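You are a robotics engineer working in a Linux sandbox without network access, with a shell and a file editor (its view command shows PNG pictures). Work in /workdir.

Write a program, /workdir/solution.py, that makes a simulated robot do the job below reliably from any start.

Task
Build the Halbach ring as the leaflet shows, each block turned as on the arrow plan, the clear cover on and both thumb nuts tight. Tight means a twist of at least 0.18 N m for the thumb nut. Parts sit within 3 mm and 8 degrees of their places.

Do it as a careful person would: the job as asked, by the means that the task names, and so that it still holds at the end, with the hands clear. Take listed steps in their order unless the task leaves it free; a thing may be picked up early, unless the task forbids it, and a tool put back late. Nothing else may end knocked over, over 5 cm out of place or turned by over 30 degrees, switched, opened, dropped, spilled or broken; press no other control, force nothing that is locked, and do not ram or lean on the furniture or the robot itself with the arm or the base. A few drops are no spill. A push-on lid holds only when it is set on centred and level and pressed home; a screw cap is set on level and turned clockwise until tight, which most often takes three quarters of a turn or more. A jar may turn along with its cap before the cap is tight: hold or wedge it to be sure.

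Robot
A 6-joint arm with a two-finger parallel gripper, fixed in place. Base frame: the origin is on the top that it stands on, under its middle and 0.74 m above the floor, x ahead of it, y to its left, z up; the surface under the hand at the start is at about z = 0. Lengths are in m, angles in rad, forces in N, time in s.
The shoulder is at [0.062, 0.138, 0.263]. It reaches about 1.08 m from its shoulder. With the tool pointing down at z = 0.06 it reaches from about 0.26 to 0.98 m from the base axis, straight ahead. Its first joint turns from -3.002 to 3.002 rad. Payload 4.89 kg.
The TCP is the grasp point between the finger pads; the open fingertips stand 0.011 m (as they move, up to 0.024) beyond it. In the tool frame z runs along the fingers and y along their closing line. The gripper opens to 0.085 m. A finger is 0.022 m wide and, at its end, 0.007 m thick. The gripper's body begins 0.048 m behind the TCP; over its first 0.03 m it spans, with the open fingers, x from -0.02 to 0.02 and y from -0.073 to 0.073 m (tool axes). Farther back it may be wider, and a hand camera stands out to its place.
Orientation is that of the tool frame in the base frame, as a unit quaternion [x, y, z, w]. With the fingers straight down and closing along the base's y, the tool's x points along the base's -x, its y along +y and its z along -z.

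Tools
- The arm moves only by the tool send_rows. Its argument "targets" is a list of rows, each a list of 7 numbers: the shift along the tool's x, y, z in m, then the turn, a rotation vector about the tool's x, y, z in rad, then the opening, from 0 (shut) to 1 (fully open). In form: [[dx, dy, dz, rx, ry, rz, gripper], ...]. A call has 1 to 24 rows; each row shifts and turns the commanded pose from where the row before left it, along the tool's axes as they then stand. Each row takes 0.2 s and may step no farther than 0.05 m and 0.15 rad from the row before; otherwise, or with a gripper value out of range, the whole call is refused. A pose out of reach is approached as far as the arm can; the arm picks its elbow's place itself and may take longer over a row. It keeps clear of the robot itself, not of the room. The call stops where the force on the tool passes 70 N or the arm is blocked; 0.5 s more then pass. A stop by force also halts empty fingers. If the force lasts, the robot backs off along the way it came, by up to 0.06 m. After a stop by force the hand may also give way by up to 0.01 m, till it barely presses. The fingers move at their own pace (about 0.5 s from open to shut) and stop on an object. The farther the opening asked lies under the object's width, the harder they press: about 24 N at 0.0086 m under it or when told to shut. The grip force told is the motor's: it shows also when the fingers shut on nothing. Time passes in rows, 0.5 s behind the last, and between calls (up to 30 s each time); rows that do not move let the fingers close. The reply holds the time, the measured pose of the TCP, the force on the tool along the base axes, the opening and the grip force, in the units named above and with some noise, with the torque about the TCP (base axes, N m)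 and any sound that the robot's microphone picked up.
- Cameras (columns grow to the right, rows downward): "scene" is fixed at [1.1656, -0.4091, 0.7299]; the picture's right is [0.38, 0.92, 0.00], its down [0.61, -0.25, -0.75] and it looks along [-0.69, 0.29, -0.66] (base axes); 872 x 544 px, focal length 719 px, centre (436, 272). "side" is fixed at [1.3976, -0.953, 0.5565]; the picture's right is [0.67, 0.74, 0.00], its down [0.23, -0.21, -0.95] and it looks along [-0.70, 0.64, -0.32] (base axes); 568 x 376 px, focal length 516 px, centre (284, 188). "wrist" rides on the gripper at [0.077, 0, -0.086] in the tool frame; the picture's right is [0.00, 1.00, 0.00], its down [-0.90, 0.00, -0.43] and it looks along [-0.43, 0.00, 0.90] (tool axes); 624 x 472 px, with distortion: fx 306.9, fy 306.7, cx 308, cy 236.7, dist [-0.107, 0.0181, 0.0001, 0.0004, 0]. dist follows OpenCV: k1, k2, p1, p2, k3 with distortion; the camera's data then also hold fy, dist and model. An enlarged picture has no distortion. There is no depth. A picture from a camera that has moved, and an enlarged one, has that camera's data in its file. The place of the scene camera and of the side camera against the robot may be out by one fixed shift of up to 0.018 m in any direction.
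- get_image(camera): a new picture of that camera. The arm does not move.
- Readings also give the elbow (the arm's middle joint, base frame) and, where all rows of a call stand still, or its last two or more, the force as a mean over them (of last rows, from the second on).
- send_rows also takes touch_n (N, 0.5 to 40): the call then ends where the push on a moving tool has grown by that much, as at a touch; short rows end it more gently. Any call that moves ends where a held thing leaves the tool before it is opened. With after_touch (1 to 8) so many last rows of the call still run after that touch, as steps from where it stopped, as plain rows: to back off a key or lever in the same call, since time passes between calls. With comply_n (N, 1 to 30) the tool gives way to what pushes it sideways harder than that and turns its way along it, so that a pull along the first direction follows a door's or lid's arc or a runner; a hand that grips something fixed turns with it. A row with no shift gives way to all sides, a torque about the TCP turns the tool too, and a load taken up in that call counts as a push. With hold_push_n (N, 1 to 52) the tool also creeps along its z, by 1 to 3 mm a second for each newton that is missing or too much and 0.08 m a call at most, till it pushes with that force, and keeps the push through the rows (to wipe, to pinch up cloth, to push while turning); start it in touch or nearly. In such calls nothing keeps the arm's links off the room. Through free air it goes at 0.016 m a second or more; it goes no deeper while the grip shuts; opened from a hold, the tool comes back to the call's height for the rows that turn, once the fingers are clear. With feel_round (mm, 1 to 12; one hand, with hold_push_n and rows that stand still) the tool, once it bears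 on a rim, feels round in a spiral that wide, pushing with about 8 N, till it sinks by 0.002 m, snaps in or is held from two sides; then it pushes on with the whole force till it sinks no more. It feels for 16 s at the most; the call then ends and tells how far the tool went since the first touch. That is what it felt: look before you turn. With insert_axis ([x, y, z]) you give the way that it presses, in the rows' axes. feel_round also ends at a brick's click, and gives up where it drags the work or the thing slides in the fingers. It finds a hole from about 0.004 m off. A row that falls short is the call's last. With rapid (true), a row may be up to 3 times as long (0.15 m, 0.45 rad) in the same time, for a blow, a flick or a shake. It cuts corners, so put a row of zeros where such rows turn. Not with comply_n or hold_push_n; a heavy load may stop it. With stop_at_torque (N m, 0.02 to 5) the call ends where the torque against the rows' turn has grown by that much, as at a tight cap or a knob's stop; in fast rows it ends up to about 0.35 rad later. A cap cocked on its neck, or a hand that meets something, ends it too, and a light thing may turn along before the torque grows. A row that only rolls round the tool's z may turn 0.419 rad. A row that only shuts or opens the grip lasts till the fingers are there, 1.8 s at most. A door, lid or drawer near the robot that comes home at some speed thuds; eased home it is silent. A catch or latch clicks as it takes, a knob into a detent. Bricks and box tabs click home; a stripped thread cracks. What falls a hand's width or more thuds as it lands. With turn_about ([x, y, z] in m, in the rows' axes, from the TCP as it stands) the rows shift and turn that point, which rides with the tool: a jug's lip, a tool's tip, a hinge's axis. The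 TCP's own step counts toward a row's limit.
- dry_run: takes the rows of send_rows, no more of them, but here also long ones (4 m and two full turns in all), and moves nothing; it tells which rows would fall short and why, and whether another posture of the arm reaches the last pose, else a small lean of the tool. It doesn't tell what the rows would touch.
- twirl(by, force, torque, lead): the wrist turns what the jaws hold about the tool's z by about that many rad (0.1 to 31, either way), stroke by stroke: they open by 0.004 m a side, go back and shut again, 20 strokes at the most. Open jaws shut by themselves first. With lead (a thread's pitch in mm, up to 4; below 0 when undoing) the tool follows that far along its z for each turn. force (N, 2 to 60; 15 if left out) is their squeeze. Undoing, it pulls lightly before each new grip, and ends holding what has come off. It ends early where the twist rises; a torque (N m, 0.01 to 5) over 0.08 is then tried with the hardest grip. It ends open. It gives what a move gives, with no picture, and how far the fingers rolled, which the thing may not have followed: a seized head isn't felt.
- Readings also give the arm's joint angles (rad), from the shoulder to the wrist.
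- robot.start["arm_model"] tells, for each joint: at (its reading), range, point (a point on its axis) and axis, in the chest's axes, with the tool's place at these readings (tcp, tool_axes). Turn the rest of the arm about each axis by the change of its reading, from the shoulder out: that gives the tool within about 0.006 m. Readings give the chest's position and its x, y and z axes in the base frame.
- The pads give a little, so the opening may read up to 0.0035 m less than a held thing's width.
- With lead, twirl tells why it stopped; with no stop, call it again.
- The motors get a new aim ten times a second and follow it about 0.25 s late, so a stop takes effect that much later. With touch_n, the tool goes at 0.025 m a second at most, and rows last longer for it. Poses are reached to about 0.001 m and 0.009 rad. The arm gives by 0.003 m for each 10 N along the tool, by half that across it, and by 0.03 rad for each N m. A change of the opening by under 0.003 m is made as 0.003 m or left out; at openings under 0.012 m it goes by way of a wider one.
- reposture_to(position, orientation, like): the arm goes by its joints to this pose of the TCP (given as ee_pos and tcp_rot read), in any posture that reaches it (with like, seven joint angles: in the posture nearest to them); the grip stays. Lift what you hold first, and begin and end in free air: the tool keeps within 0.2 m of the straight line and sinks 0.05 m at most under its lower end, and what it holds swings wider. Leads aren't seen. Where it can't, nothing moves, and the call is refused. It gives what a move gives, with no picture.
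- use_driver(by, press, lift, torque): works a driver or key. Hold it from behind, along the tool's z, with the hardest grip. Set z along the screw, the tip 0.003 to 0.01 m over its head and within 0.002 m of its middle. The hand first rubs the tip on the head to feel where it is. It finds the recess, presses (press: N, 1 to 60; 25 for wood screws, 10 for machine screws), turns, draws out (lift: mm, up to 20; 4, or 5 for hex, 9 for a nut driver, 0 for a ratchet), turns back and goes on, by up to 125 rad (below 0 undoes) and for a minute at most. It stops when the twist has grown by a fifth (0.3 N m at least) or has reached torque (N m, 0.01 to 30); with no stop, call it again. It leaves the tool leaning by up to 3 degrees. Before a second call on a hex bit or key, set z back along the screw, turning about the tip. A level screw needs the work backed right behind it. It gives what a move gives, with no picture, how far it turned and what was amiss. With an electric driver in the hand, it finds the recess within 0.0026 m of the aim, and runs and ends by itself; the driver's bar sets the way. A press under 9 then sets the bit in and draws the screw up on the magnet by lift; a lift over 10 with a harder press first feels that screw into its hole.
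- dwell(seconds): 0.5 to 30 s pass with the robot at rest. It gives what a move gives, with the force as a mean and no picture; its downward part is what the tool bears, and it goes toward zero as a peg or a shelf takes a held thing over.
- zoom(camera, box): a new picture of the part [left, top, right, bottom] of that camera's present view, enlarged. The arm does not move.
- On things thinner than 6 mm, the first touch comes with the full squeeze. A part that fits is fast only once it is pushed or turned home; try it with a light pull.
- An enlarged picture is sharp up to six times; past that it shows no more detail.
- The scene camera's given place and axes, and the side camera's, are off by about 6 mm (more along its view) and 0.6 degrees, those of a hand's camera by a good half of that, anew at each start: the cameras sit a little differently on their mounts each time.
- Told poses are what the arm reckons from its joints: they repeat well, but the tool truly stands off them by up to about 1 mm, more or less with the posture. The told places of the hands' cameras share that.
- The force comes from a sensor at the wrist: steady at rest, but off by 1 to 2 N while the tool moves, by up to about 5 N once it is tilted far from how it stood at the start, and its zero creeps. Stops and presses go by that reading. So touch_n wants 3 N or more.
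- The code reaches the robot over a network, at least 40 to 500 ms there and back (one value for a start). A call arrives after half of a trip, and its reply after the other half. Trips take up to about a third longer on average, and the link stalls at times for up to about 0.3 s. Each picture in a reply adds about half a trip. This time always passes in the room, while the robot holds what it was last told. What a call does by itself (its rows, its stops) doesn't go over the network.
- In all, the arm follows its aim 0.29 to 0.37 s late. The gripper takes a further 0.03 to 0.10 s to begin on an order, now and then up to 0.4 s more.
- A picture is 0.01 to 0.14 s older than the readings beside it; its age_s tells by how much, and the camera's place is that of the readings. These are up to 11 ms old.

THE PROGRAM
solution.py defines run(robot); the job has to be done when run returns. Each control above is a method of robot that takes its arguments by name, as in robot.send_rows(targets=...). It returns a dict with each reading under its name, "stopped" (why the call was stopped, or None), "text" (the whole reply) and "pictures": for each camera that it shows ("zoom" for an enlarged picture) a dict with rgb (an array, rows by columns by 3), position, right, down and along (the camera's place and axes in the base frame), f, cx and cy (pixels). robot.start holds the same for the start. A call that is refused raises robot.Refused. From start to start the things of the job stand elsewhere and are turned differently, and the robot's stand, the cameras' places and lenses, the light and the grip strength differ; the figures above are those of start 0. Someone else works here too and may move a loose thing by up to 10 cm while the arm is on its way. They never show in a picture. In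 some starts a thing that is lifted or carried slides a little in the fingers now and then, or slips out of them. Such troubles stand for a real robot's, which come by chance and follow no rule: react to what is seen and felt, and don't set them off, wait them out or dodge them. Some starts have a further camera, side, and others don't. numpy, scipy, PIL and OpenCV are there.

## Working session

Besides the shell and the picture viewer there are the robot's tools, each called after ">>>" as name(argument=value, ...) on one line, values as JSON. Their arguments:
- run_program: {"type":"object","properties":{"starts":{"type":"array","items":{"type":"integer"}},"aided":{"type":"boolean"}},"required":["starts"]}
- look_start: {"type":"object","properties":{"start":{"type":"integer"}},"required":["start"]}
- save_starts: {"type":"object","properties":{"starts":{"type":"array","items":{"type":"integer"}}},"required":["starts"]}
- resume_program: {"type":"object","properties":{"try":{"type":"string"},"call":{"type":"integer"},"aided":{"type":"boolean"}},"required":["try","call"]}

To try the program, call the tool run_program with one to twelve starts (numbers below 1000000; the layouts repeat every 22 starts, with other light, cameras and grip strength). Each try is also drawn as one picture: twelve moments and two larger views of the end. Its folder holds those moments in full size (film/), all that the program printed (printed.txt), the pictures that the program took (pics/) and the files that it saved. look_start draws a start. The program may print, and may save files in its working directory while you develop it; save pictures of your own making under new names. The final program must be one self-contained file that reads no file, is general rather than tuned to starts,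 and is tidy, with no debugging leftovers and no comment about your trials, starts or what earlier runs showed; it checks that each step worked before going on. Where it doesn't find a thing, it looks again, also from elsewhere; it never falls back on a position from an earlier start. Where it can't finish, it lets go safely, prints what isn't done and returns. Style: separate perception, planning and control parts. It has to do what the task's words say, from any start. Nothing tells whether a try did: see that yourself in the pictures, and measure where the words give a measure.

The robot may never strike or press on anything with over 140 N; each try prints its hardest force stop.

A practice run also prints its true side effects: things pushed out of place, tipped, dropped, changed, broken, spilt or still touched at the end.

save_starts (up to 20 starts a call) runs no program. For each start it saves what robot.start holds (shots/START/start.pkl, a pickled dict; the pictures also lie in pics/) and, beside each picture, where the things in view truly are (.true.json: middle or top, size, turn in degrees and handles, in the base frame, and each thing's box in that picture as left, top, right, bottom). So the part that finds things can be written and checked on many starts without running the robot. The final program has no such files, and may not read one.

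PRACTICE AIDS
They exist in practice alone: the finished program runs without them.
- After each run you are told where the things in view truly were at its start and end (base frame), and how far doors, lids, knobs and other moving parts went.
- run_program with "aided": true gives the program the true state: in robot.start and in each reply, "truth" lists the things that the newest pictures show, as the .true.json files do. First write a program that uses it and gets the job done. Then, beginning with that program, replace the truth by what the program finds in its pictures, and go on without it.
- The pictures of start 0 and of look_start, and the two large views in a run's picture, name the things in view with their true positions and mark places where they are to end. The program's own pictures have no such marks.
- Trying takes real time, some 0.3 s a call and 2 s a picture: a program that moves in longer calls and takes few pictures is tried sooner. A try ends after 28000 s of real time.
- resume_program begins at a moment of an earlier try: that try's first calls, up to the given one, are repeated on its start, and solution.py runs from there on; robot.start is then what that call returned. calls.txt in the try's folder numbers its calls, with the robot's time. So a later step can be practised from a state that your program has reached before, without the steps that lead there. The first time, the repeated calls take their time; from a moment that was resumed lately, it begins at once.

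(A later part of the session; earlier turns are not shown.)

>>> run_program(starts=[122,123,124,125,126,127,128,129,130,131,132,133])

```text
start 122: the program ran to its end; ended at 557 s after 405 calls; force stops 0; side effects: none; picture: runs/050_start122/film.png
truly, at the start (base frame, m): ring base middle [0.483, -0.262, 0.029], turned -180.0 degrees; arrow block middle [0.634, -0.357, 0.016], turned 41.0 degrees; arrow block middle [0.588, -0.085, 0.016], turned 111.0 degrees; arrow block middle [0.714, -0.198, 0.016], turned -20.0 degrees; arrow block middle [0.781, -0.062, 0.016], turned -86.0 degrees; arrow block middle [0.505, -0.124, 0.016], turned -166.0 degrees; arrow block middle [0.709, -0.276, 0.016], turned 58.0 degrees; arrow block middle [0.798, -0.213, 0.016], turned 44.0 degrees; arrow block middle [0.62, -0.411, 0.016], turned 110.0 degrees; clear cover middle [0.2, -0.299, 0.014], turned -92.0 degrees; thumb nut middle [0.293, -0.067, 0.008], turned -144.0 degrees; thumb nut middle [0.046, -0.242, 0.008], turned 27.0 degrees
truly, at the end (base frame, m): ring base middle [0.482, -0.261, 0.029], turned 180.0 degrees; arrow block middle [0.538, -0.271, 0.03], turned -1.0 degrees; arrow block middle [0.522, -0.232, 0.03], turned 90.0 degrees; arrow block middle [0.521, -0.311, 0.03], turned -91.0 degrees; arrow block middle [0.482, -0.328, 0.03], turned 180.0 degrees; arrow block middle [0.482, -0.216, 0.03], turned 180.0 degrees; arrow block middle [0.443, -0.232, 0.03], turned -90.0 degrees; arrow block middle [0.426, -0.271, 0.03], turned 0.0 degrees; arrow block middle [0.442, -0.31, 0.03], turned 90.0 degrees; clear cover middle [0.482, -0.271, 0.06], turned 0.0 degrees; thumb nut middle [0.576, -0.272, 0.059], turned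 -102.0 degrees; thumb nut middle [0.388, -0.271, 0.059], turned 168.0 degrees; leaflet middle [0.251, -0.543, 0.133], turned 176.0 degrees; arrow plan middle [0.652, -0.548, 0.133], turned -176.0 degrees
Setback: the block has slid too far in the fingers.
Setback: the block slipped out of the fingers.
The ring is built and both nuts are tight.

start 123: the program ran to its end; ended at 590 s after 442 calls; force stops 0; side effects: none; picture: runs/050_start123/film.png
truly, at the start (base frame, m): ring base middle [0.433, -0.252, 0.029], turned 31.0 degrees; arrow block middle [0.544, -0.117, 0.016], turned 14.0 degrees; arrow block middle [0.241, -0.044, 0.016], turned 81.0 degrees; arrow block middle [0.516, -0.068, 0.016], turned -90.0 degrees; arrow block middle [0.497, 0.056, 0.016], turned -75.0 degrees; arrow block middle [0.335, 0.035, 0.016], turned 118.0 degrees; arrow block middle [0.36, 0.083, 0.016], turned -67.0 degrees; arrow block middle [0.574, -0.038, 0.016], turned -75.0 degrees; arrow block middle [0.248, -0.107, 0.016], turned 95.0 degrees; clear cover middle [0.758, -0.408, 0.014], turned -57.0 degrees; thumb nut middle [0.508, -0.414, 0.008], turned -105.0 degrees; thumb nut middle [0.68, -0.135, 0.008], turned 125.0 degrees
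truly, at the end (base frame, m): ring base middle [0.433, -0.252, 0.029], turned 31.0 degrees; arrow block middle [0.413, -0.297, 0.03], turned -59.0 degrees; arrow block middle [0.476, -0.215, 0.03], turned -149.0 degrees; arrow block middle [0.373, -0.23, 0.03], turned 121.0 degrees; arrow block middle [0.482, -0.257, 0.03], turned 121.0 degrees; arrow block middle [0.38, -0.271, 0.03], turned -150.0 degrees; arrow block middle [0.4, -0.195, 0.03], turned 30.0 degrees; arrow block middle [0.442, -0.189, 0.03], turned -59.0 degrees; arrow block middle [0.457, -0.291, 0.03], turned 30.0 degrees; clear cover middle [0.428, -0.243, 0.06], turned 30.0 degrees; thumb nut middle [0.509, -0.195, 0.059], turned -52.0 degrees; thumb nut middle [0.347, -0.291, 0.059], turned 132.0 degrees
Setback: the block has slid too far in the fingers.
Setback: the block has slid too far in the fingers.
The ring is built and both nuts are tight.

start 124: the program ran to its end; ended at 635 s after 395 calls; force stops 0; side effects: none; picture: runs/050_start124/film.png
truly, at the start (base frame, m): ring base middle [0.497, -0.334, 0.029], turned 1.0 degrees; arrow block middle [0.682, -0.316, 0.016], turned 119.0 degrees; arrow block middle [0.666, -0.242, 0.016], turned -143.0 degrees; arrow block middle [0.792, -0.058, 0.016], turned 98.0 degrees; arrow block middle [0.468, -0.165, 0.016], turned -177.0 degrees; arrow block middle [0.91, -0.16, 0.016], turned -75.0 degrees; arrow block middle [0.772, -0.274, 0.016], turned 176.0 degrees; arrow block middle [0.34, -0.243, 0.016], turned -62.0 degrees; arrow block middle [0.82, -0.299, 0.016], turned 89.0 degrees; clear cover middle [0.224, -0.228, 0.014], turned -94.0 degrees; thumb nut middle [0.065, -0.299, 0.008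], turned 125.0 degrees; thumb nut middle [0.446, -0.117, 0.008], turned -148.0 degrees
truly, at the end (base frame, m): ring base middle [0.497, -0.334, 0.029], turned 1.0 degrees; arrow block middle [0.456, -0.286, 0.03], turned 91.0 degrees; arrow block middle [0.535, -0.283, 0.03], turned -88.0 degrees; arrow block middle [0.495, -0.268, 0.03], turned 2.0 degrees; arrow block middle [0.553, -0.322, 0.03], turned -179.0 degrees; arrow block middle [0.441, -0.325, 0.03], turned -178.0 degrees; arrow block middle [0.537, -0.362, 0.03], turned 91.0 degrees; arrow block middle [0.458, -0.365, 0.03], turned -88.0 degrees; arrow block middle [0.498, -0.38, 0.03], turned 2.0 degrees; clear cover middle [0.497, -0.324, 0.06], turned 1.0 degrees; thumb nut middle [0.403, -0.326, 0.059], turned -128.0 degrees; thumb nut middle [0.591, -0.322, 0.059], turned -137.0 degrees; leaflet middle [0.269, -0.57, 0.133], turned 179.0 degrees; arrow plan middle [0.677, -0.561, 0.133], turned -179.0 degrees
Setback: the fingers closed to 0.010 m, which is not the block's width.
The ring is built and both nuts are tight.

start 125: the program ran to its end; ended at 582 s after 353 calls; force stops 0; side effects: none; picture: runs/050_start125/film.png
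truly, at the start (base frame, m): ring base middle [0.509, -0.277, 0.029], turned 176.0 degrees; arrow block middle [0.726, -0.212, 0.016], turned 42.0 degrees; arrow block middle [0.802, -0.374, 0.016], turned -87.0 degrees; arrow block middle [0.687, -0.285, 0.016], turned -23.0 degrees; arrow block middle [0.582, -0.075, 0.016], turned 176.0 degrees; arrow block middle [0.629, 0.004, 0.016], turned -144.0 degrees; arrow block middle [0.792, -0.305, 0.016], turned -157.0 degrees; arrow block middle [0.712, -0.095, 0.016], turned -159.0 degrees; arrow block middle [0.442, -0.049, 0.016], turned -27.0 degrees; clear cover middle [0.276, -0.28, 0.014], turned -92.0 degrees; thumb nut middle [0.352, -0.097, 0.008], turned -170.0 degrees; thumb nut middle [0.165, -0.244, 0.008], turned 50.0 degrees
truly, at the end (base frame, m): ring base middle [0.508, -0.277, 0.029], turned 176.0 degrees; arrow block middle [0.465, -0.323, 0.03], turned 86.0 degrees; arrow block middle [0.544, -0.33, 0.03], turned -94.0 degrees; arrow block middle [0.451, -0.283, 0.03], turned -3.0 degrees; arrow block middle [0.55, -0.251, 0.03], turned 86.0 degrees; arrow block middle [0.563, -0.291, 0.03], turned -4.0 degrees; arrow block middle [0.503, -0.343, 0.03], turned 176.0 degrees; arrow block middle [0.511, -0.232, 0.03], turned 176.0 degrees; arrow block middle [0.471, -0.244, 0.03], turned -94.0 degrees; clear cover middle [0.508, -0.287, 0.06], turned -4.0 degrees; thumb nut middle [0.414, -0.28, 0.059], turned 149.0 degrees; thumb nut middle [0.601, -0.294, 0.059], turned 135.0 degrees; arrow plan middle [0.726, -0.507, 0.133], turned 177.0 degrees; leaflet middle [0.306, -0.524, 0.133], turned -179.0 degrees
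The ring is built and both nuts are tight.

start 126: the program ran to its end; ended at 525 s after 363 calls; force stops 0; side effects: none; picture: runs/050_start126/film.png
truly, at the start (base frame, m): ring base middle [0.54, 0.082, 0.029], turned -138.0 degrees; arrow block middle [0.67, 0.232, 0.016], turned -64.0 degrees; arrow block middle [0.571, 0.265, 0.016], turned 123.0 degrees; arrow block middle [0.765, 0.203, 0.016], turned 30.0 degrees; arrow block middle [0.402, 0.271, 0.016], turned 89.0 degrees; arrow block middle [0.797, 0.419, 0.016], turned -148.0 degrees; arrow block middle [0.543, 0.317, 0.016], turned 145.0 degrees; arrow block middle [0.762, 0.351, 0.016], turned -157.0 degrees; arrow block middle [0.378, 0.313, 0.016], turned 66.0 degrees; clear cover middle [0.335, -0.054, 0.014], turned -47.0 degrees; thumb nut middle [0.335, 0.116, 0.008], turned 114.0 degrees; thumb nut middle [0.319, -0.261, 0.008], turned -62.0 degrees
truly, at the end (base frame, m): ring base middle [0.539, 0.082, 0.029], turned -138.0 degrees; arrow block middle [0.602, 0.071, 0.03], turned -48.0 degrees; arrow block middle [0.549, 0.13, 0.03], turned 132.0 degrees; arrow block middle [0.49, 0.077, 0.03], turned -48.0 degrees; arrow block middle [0.588, 0.111, 0.03], turned 42.0 degrees; arrow block middle [0.583, 0.032, 0.03], turned -138.0 degrees; arrow block middle [0.543, 0.018, 0.03], turned 132.0 degrees; arrow block middle [0.508, 0.116, 0.03], turned -138.0 degrees; arrow block middle [0.504, 0.037, 0.03], turned 42.0 degrees; clear cover middle [0.546, 0.075, 0.06], turned 42.0 degrees; thumb nut middle [0.476, 0.012, 0.059], turned 91.0 degrees; thumb nut middle [0.616, 0.137, 0.059], turned -20.0 degrees; arrow plan middle [0.834, 0.078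, 0.133], turned -135.0 degrees; leaflet middle [0.597, -0.222, 0.133], turned -135.0 degrees
Setback: the fingers closed to 0.010 m, which is not the block's width.
The ring is built and both nuts are tight.

start 127: the program ran to its end; ended at 572 s after 427 calls; force stops 0; side effects: none; picture: runs/050_start127/film.png
truly, at the start (base frame, m): ring base middle [0.485, -0.281, 0.029], turned -175.0 degrees; arrow block middle [0.511, -0.095, 0.016], turned 5.0 degrees; arrow block middle [0.363, -0.133, 0.016], turned -62.0 degrees; arrow block middle [0.764, -0.287, 0.016], turned -43.0 degrees; arrow block middle [0.734, -0.225, 0.016], turned -40.0 degrees; arrow block middle [0.665, -0.366, 0.016], turned 155.0 degrees; arrow block middle [0.69, -0.209, 0.016], turned 1.0 degrees; arrow block middle [0.608, -0.104, 0.016], turned -10.0 degrees; arrow block middle [0.705, -0.108, 0.016], turned 1.0 degrees; clear cover middle [0.237, -0.253, 0.014], turned -84.0 degrees; thumb nut middle [0.238, -0.407, 0.008], turned 118.0 degrees; thumb nut middle [0.017, -0.325, 0.008], turned 54.0 degrees; leaflet middle [0.237, -0.55, 0.133], turned -177.0 degrees
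truly, at the end (base frame, m): ring base middle [0.485, -0.281, 0.029], turned -175.0 degrees; arrow block middle [0.541, -0.285, 0.03], turned 5.0 degrees; arrow block middle [0.443, -0.254, 0.03], turned -85.0 degrees; arrow block middle [0.45, -0.334, 0.03], turned 96.0 degrees; arrow block middle [0.481, -0.235, 0.03], turned -175.0 degrees; arrow block middle [0.491, -0.346, 0.03], turned -175.0 degrees; arrow block middle [0.521, -0.247, 0.03], turned 95.0 degrees; arrow block middle [0.528, -0.326, 0.03], turned -85.0 degrees; arrow block middle [0.43, -0.296, 0.03], turned 5.0 degrees; clear cover middle [0.486, -0.29, 0.06], turned 5.0 degrees; thumb nut middle [0.579, -0.282, 0.059], turned -31.0 degrees; thumb nut middle [0.392, -0.299, 0.059], turned -180.0 degrees; leaflet middle [0.237, -0.55, 0.133], turned -177.0 degrees
Setback: the nut slipped out of the fingers.
The ring is built and both nuts are tight.

start 128: the program ran to its end; ended at 568 s after 359 calls; force stops 0; side effects: none; picture: runs/050_start128/film.png
truly, at the start (base frame, m): ring base middle [0.426, -0.318, 0.029], turned -86.0 degrees; arrow block middle [0.708, -0.172, 0.016], turned 15.0 degrees; arrow block middle [0.864, -0.319, 0.016], turned -160.0 degrees; arrow block middle [0.62, -0.236, 0.016], turned -111.0 degrees; arrow block middle [0.678, -0.104, 0.016], turned -81.0 degrees; arrow block middle [0.795, -0.41, 0.016], turned 52.0 degrees; arrow block middle [0.693, -0.358, 0.016], turned 67.0 degrees; arrow block middle [0.658, -0.297, 0.016], turned -39.0 degrees; arrow block middle [0.59, -0.304, 0.016], turned -116.0 degrees; clear cover middle [0.194, -0.338, 0.014], turned -92.0 degrees; thumb nut middle [0.082, -0.25, 0.008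], turned 16.0 degrees; thumb nut middle [0.356, -0.081, 0.008], turned -78.0 degrees; leaflet middle [0.264, -0.571, 0.133], turned -178.0 degrees
truly, at the end (base frame, m): ring base middle [0.426, -0.318, 0.029], turned -86.0 degrees; arrow block middle [0.398, -0.359, 0.03], turned 4.0 degrees; arrow block middle [0.478, -0.354, 0.03], turned -176.0 degrees; arrow block middle [0.393, -0.28, 0.03], turned -176.0 degrees; arrow block middle [0.38, -0.321, 0.03], turned -87.0 degrees; arrow block middle [0.432, -0.262, 0.03], turned 93.0 degrees; arrow block middle [0.439, -0.373, 0.03], turned 94.0 degrees; arrow block middle [0.473, -0.275, 0.03], turned 3.0 degrees; arrow block middle [0.491, -0.314, 0.03], turned -86.0 degrees; clear cover middle [0.435, -0.317, 0.06], turned -87.0 degrees; thumb nut middle [0.442, -0.411, 0.059], turned 17.0 degrees; thumb nut middle [0.43, -0.223, 0.059], turned -53.0 degrees; leaflet middle [0.264, -0.571, 0.133], turned -178.0 degrees; arrow plan middle [0.663, -0.553, 0.133], turned 179.0 degrees
The ring is built and both nuts are tight.

start 129: the program ran to its end; ended at 592 s after 372 calls; force stops 0; side effects: none; picture: runs/050_start129/film.png
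truly, at the start (base frame, m): ring base middle [0.445, 0.057, 0.029], turned -135.0 degrees; arrow block middle [0.671, 0.127, 0.016], turned -79.0 degrees; arrow block middle [0.426, 0.248, 0.016], turned -76.0 degrees; arrow block middle [0.693, 0.249, 0.016], turned 119.0 degrees; arrow block middle [0.59, 0.005, 0.016], turned 76.0 degrees; arrow block middle [0.493, 0.366, 0.016], turned -88.0 degrees; arrow block middle [0.591, 0.335, 0.016], turned -84.0 degrees; arrow block middle [0.554, -0.068, 0.016], turned -131.0 degrees; arrow block middle [0.598, 0.175, 0.016], turned 54.0 degrees; clear cover middle [0.289, -0.176, 0.014], turned -38.0 degrees; thumb nut middle [0.299, 0.16, 0.008], turned 170.0 degrees; thumb nut middle [0.251, 0.085, 0.008], turned 125.0 degrees; arrow plan middle [0.822, 0.057, 0.133], turned -138.0 degrees; leaflet middle [0.519, -0.281, 0.133], turned -136.0 degrees
truly, at the end (base frame, m): ring base middle [0.445, 0.056, 0.029], turned -135.0 degrees; arrow block middle [0.508, 0.049, 0.03], turned -45.0 degrees; arrow block middle [0.413, 0.089, 0.03], turned -135.0 degrees; arrow block middle [0.452, 0.105, 0.03], turned 135.0 degrees; arrow block middle [0.413, 0.01, 0.03], turned 45.0 degrees; arrow block middle [0.397, 0.05, 0.03], turned -45.0 degrees; arrow block middle [0.452, -0.007, 0.03], turned 135.0 degrees; arrow block middle [0.492, 0.01, 0.03], turned -135.0 degrees; arrow block middle [0.492, 0.09, 0.03], turned 45.0 degrees; clear cover middle [0.453, 0.05, 0.06], turned 45.0 degrees; thumb nut middle [0.519, 0.116, 0.059], turned -163.0 degrees; thumb nut middle [0.386, -0.017, 0.059], turned -142.0 degrees; leaflet middle [0.519, -0.281, 0.133], turned -136.0 degrees
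Setback: the fingers closed to 0.010 m, which is not the block's width.
The ring is built and both nuts are tight.

start 130: the program ran to its end; ended at 713 s after 417 calls; force stops 0; side effects: none; picture: runs/050_start130/film.png
truly, at the start (base frame, m): ring base middle [0.377, 0.138, 0.029], turned 179.0 degrees; arrow block middle [0.709, 0.161, 0.016], turned -54.0 degrees; arrow block middle [0.657, 0.359, 0.016], turned 166.0 degrees; arrow block middle [0.58, 0.404, 0.016], turned -65.0 degrees; arrow block middle [0.458, 0.355, 0.016], turned -51.0 degrees; arrow block middle [0.57, 0.065, 0.016], turned -62.0 degrees; arrow block middle [0.585, 0.192, 0.016], turned 105.0 degrees; arrow block middle [0.592, 0.33, 0.016], turned 156.0 degrees; arrow block middle [0.766, 0.221, 0.016], turned 131.0 degrees; clear cover middle [0.3, -0.131, 0.014], turned -45.0 degrees; thumb nut middle [0.169, 0.089, 0.008], turned 123.0 degrees; thumb nut middle [0.167, -0.27, 0.008], turned 138.0 degrees
truly, at the end (base frame, m): ring base middle [0.41, 0.144, 0.029], turned 179.0 degrees; arrow block middle [0.369, 0.096, 0.03], turned 89.0 degrees; arrow block middle [0.466, 0.134, 0.03], turned -1.0 degrees; arrow block middle [0.409, 0.078, 0.03], turned 179.0 degrees; arrow block middle [0.371, 0.174, 0.03], turned -91.0 degrees; arrow block middle [0.449, 0.094, 0.03], turned -91.0 degrees; arrow block middle [0.449, 0.173, 0.03], turned 89.0 degrees; arrow block middle [0.411, 0.19, 0.03], turned 179.0 degrees; arrow block middle [0.354, 0.136, 0.03], turned -1.0 degrees; clear cover middle [0.41, 0.134, 0.06], turned 0.0 degrees; thumb nut middle [0.504, 0.133, 0.059], turned 147.0 degrees; thumb nut middle [0.316, 0.136,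 0.059], turned -150.0 degrees; arrow plan middle [0.794, 0.046, 0.133], turned -139.0 degrees
Setback: the block has slid too far in the fingers.
The ring is built and both nuts are tight.

start 131: the program ran to its end; ended at 576 s after 388 calls; force stops 0; side effects: none; picture: runs/050_start131/film.png
truly, at the start (base frame, m): ring base middle [0.399, -0.355, 0.029], turned -131.0 degrees; arrow block middle [0.507, -0.662, 0.016], turned -128.0 degrees; arrow block middle [0.699, -0.559, 0.016], turned -85.0 degrees; arrow block middle [0.527, -0.551, 0.016], turned -137.0 degrees; arrow block middle [0.551, -0.452, 0.016], turned -113.0 degrees; arrow block middle [0.438, -0.541, 0.016], turned -109.0 degrees; arrow block middle [0.49, -0.508, 0.016], turned 83.0 degrees; arrow block middle [0.497, -0.601, 0.016], turned -73.0 degrees; arrow block middle [0.26, -0.458, 0.016], turned 94.0 degrees; clear cover middle [0.29, -0.153, 0.014], turned 32.0 degrees; thumb nut middle [0.179, -0.075, 0.008], turned 25.0 degrees; thumb nut middle [0.105, -0.246, 0.008], turned -43.0 degrees
truly, at the end (base frame, m): ring base middle [0.399, -0.355, 0.029], turned -131.0 degrees; arrow block middle [0.37, -0.404, 0.03], turned 50.0 degrees; arrow block middle [0.442, -0.319, 0.03], turned 50.0 degrees; arrow block middle [0.462, -0.357, 0.03], turned -40.0 degrees; arrow block middle [0.449, -0.397, 0.03], turned -130.0 degrees; arrow block middle [0.364, -0.325, 0.03], turned -130.0 degrees; arrow block middle [0.402, -0.306, 0.03], turned 140.0 degrees; arrow block middle [0.351, -0.366, 0.03], turned -41.0 degrees; arrow block middle [0.411, -0.417, 0.03], turned 140.0 degrees; clear cover middle [0.406, -0.361, 0.06], turned 49.0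 degrees; thumb nut middle [0.345, -0.433, 0.059], turned 121.0 degrees; thumb nut middle [0.468, -0.29, 0.059], turned 66.0 degrees; arrow plan middle [0.336, -0.746, 0.133], turned 145.0 degrees; leaflet middle [-0.001, -0.456, 0.133], turned 136.0 degrees
The ring is built and both nuts are tight.

start 132: the program ran to its end; ended at 591 s after 407 calls; force stops 0; side effects: none; picture: runs/050_start132/film.png
truly, at the start (base frame, m): ring base middle [0.508, -0.068, 0.029], turned -2.0 degrees; arrow block middle [0.268, -0.042, 0.016], turned 6.0 degrees; arrow block middle [0.343, -0.048, 0.016], turned 134.0 degrees; arrow block middle [0.587, -0.218, 0.016], turned 119.0 degrees; arrow block middle [0.153, -0.29, 0.016], turned 95.0 degrees; arrow block middle [0.208, -0.176, 0.016], turned -148.0 degrees; arrow block middle [0.357, -0.246, 0.016], turned 81.0 degrees; arrow block middle [0.334, 0.022, 0.016], turned -94.0 degrees; arrow block middle [0.359, -0.127, 0.016], turned 66.0 degrees; clear cover middle [0.73, -0.045, 0.014], turned 90.0 degrees; thumb nut middle [0.844, -0.018, 0.008], turned 150.0 degrees; thumb nut middle [0.595, -0.277, 0.008], turned -162.0 degrees
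truly, at the end (base frame, m): ring base middle [0.508, -0.067, 0.029], turned -2.0 degrees; arrow block middle [0.51, -0.001, 0.03], turned -3.0 degrees; arrow block middle [0.452, -0.056, 0.03], turned 178.0 degrees; arrow block middle [0.546, -0.099, 0.03], turned 88.0 degrees; arrow block middle [0.549, -0.019, 0.03], turned -93.0 degrees; arrow block middle [0.564, -0.06, 0.03], turned 177.0 degrees; arrow block middle [0.506, -0.114, 0.03], turned -2.0 degrees; arrow block middle [0.467, -0.096, 0.03], turned -93.0 degrees; arrow block middle [0.47, -0.016, 0.03], turned 88.0 degrees; clear cover middle [0.508, -0.057, 0.06], turned -2.0 degrees; thumb nut middle [0.602, -0.061, 0.059], turned 132.0 degrees; thumb nut middle [0.414, -0.054, 0.059], turned 22.0 degrees; leaflet middle [0.684, 0.199, 0.133], turned -5.0 degrees; arrow plan middle [0.276, 0.2, 0.133], turned 0.0 degrees
Setback: the fingers closed to 0.008 m, which is not the block's width.
The ring is built and both nuts are tight.

start 133: the program ran to its end; ended at 674 s after 465 calls; force stops 0; side effects: none; picture: runs/050_start133/film.png
truly, at the start (base frame, m): ring base middle [0.202, 0.404, 0.029], turned 77.0 degrees; arrow block middle [0.345, 0.642, 0.016], turned 85.0 degrees; arrow block middle [0.251, 0.719, 0.016], turned 19.0 degrees; arrow block middle [0.201, 0.605, 0.016], turned -77.0 degrees; arrow block middle [0.367, 0.346, 0.016], turned 108.0 degrees; arrow block middle [0.316, 0.563, 0.016], turned -174.0 degrees; arrow block middle [0.272, 0.617, 0.016], turned -9.0 degrees; arrow block middle [-0.008, 0.527, 0.016], turned 101.0 degrees; arrow block middle [0.429, 0.36, 0.016], turned 6.0 degrees; clear cover middle [0.343, 0.094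, 0.014], turned 81.0 degrees; thumb nut middle [0.223, 0.131, 0.008], turned -171.0 degrees; thumb nut middle [0.209, -0.109, 0.008], turned 143.0 degrees
truly, at the end (base frame, m): ring base middle [0.203, 0.402, 0.029], turned 77.0 degrees; arrow block middle [0.248, 0.392, 0.03], turned 77.0 degrees; arrow block middle [0.181, 0.35, 0.03], turned -103.0 degrees; arrow block middle [0.205, 0.459, 0.03], turned -103.0 degrees; arrow block middle [0.24, 0.434, 0.03], turned 167.0 degrees; arrow block middle [0.146, 0.374, 0.03], turned 167.0 degrees; arrow block middle [0.138, 0.416, 0.03], turned 77.0 degrees; arrow block middle [0.163, 0.451, 0.03], turned -13.0 degrees; arrow block middle [0.223, 0.357, 0.03], turned -13.0 degrees; clear cover middle [0.193, 0.404, 0.06], turned 78.0 degrees; thumb nut middle [0.172, 0.312, 0.059], turned 18.0 degrees; thumb nut middle [0.214, 0.496, 0.059], turned -88.0 degrees; arrow plan middle [0.535, 0.587, 0.133], turned -79.0 degrees
Setback: the block slipped out of the fingers.
Setback: the block has slid too far in the fingers.
Setback: the block slipped out of the fingers.
The ring is built and both nuts are tight.
```

```bash
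cd /workdir && md5sum solution.py && wc -l solution.py && python3 -m py_compile solution.py && echo ok && ls runs | tail -15 && grep -nE "open\(|truth|pickle|imwrite|\.save\(" solution.py | head
```

```text
cc7b7c1deef250dcab6800846bbd22a8  solution.py
2345 solution.py
ok
049_start119
049_start120
049_start121
050_start122
050_start123
050_start124
050_start125
050_start126
050_start127
050_start128
050_start129
050_start130
050_start131
050_start132
050_start133
```

View /workdir/runs/050_start130/film.png

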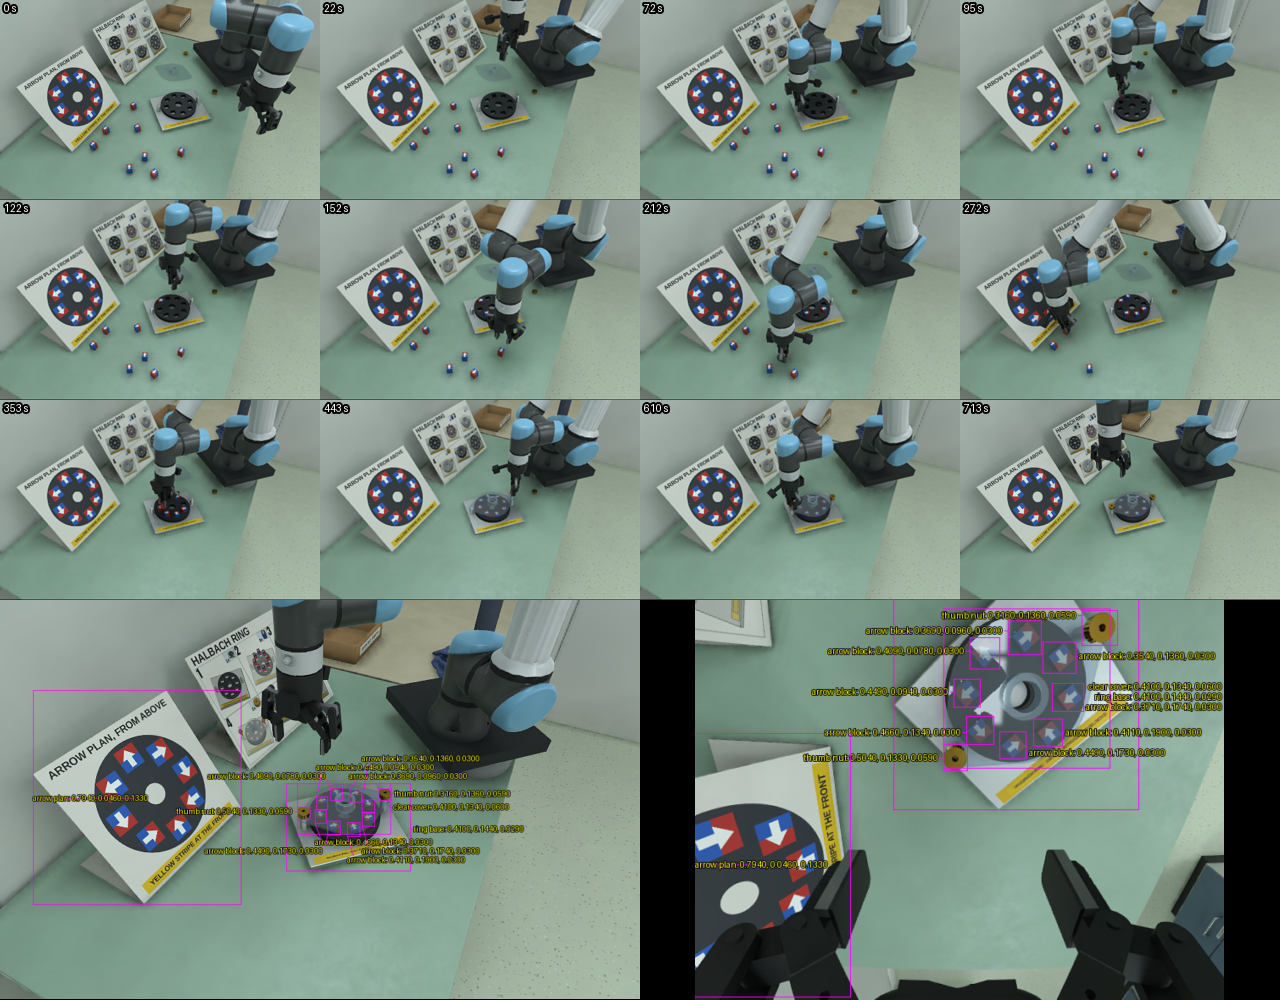

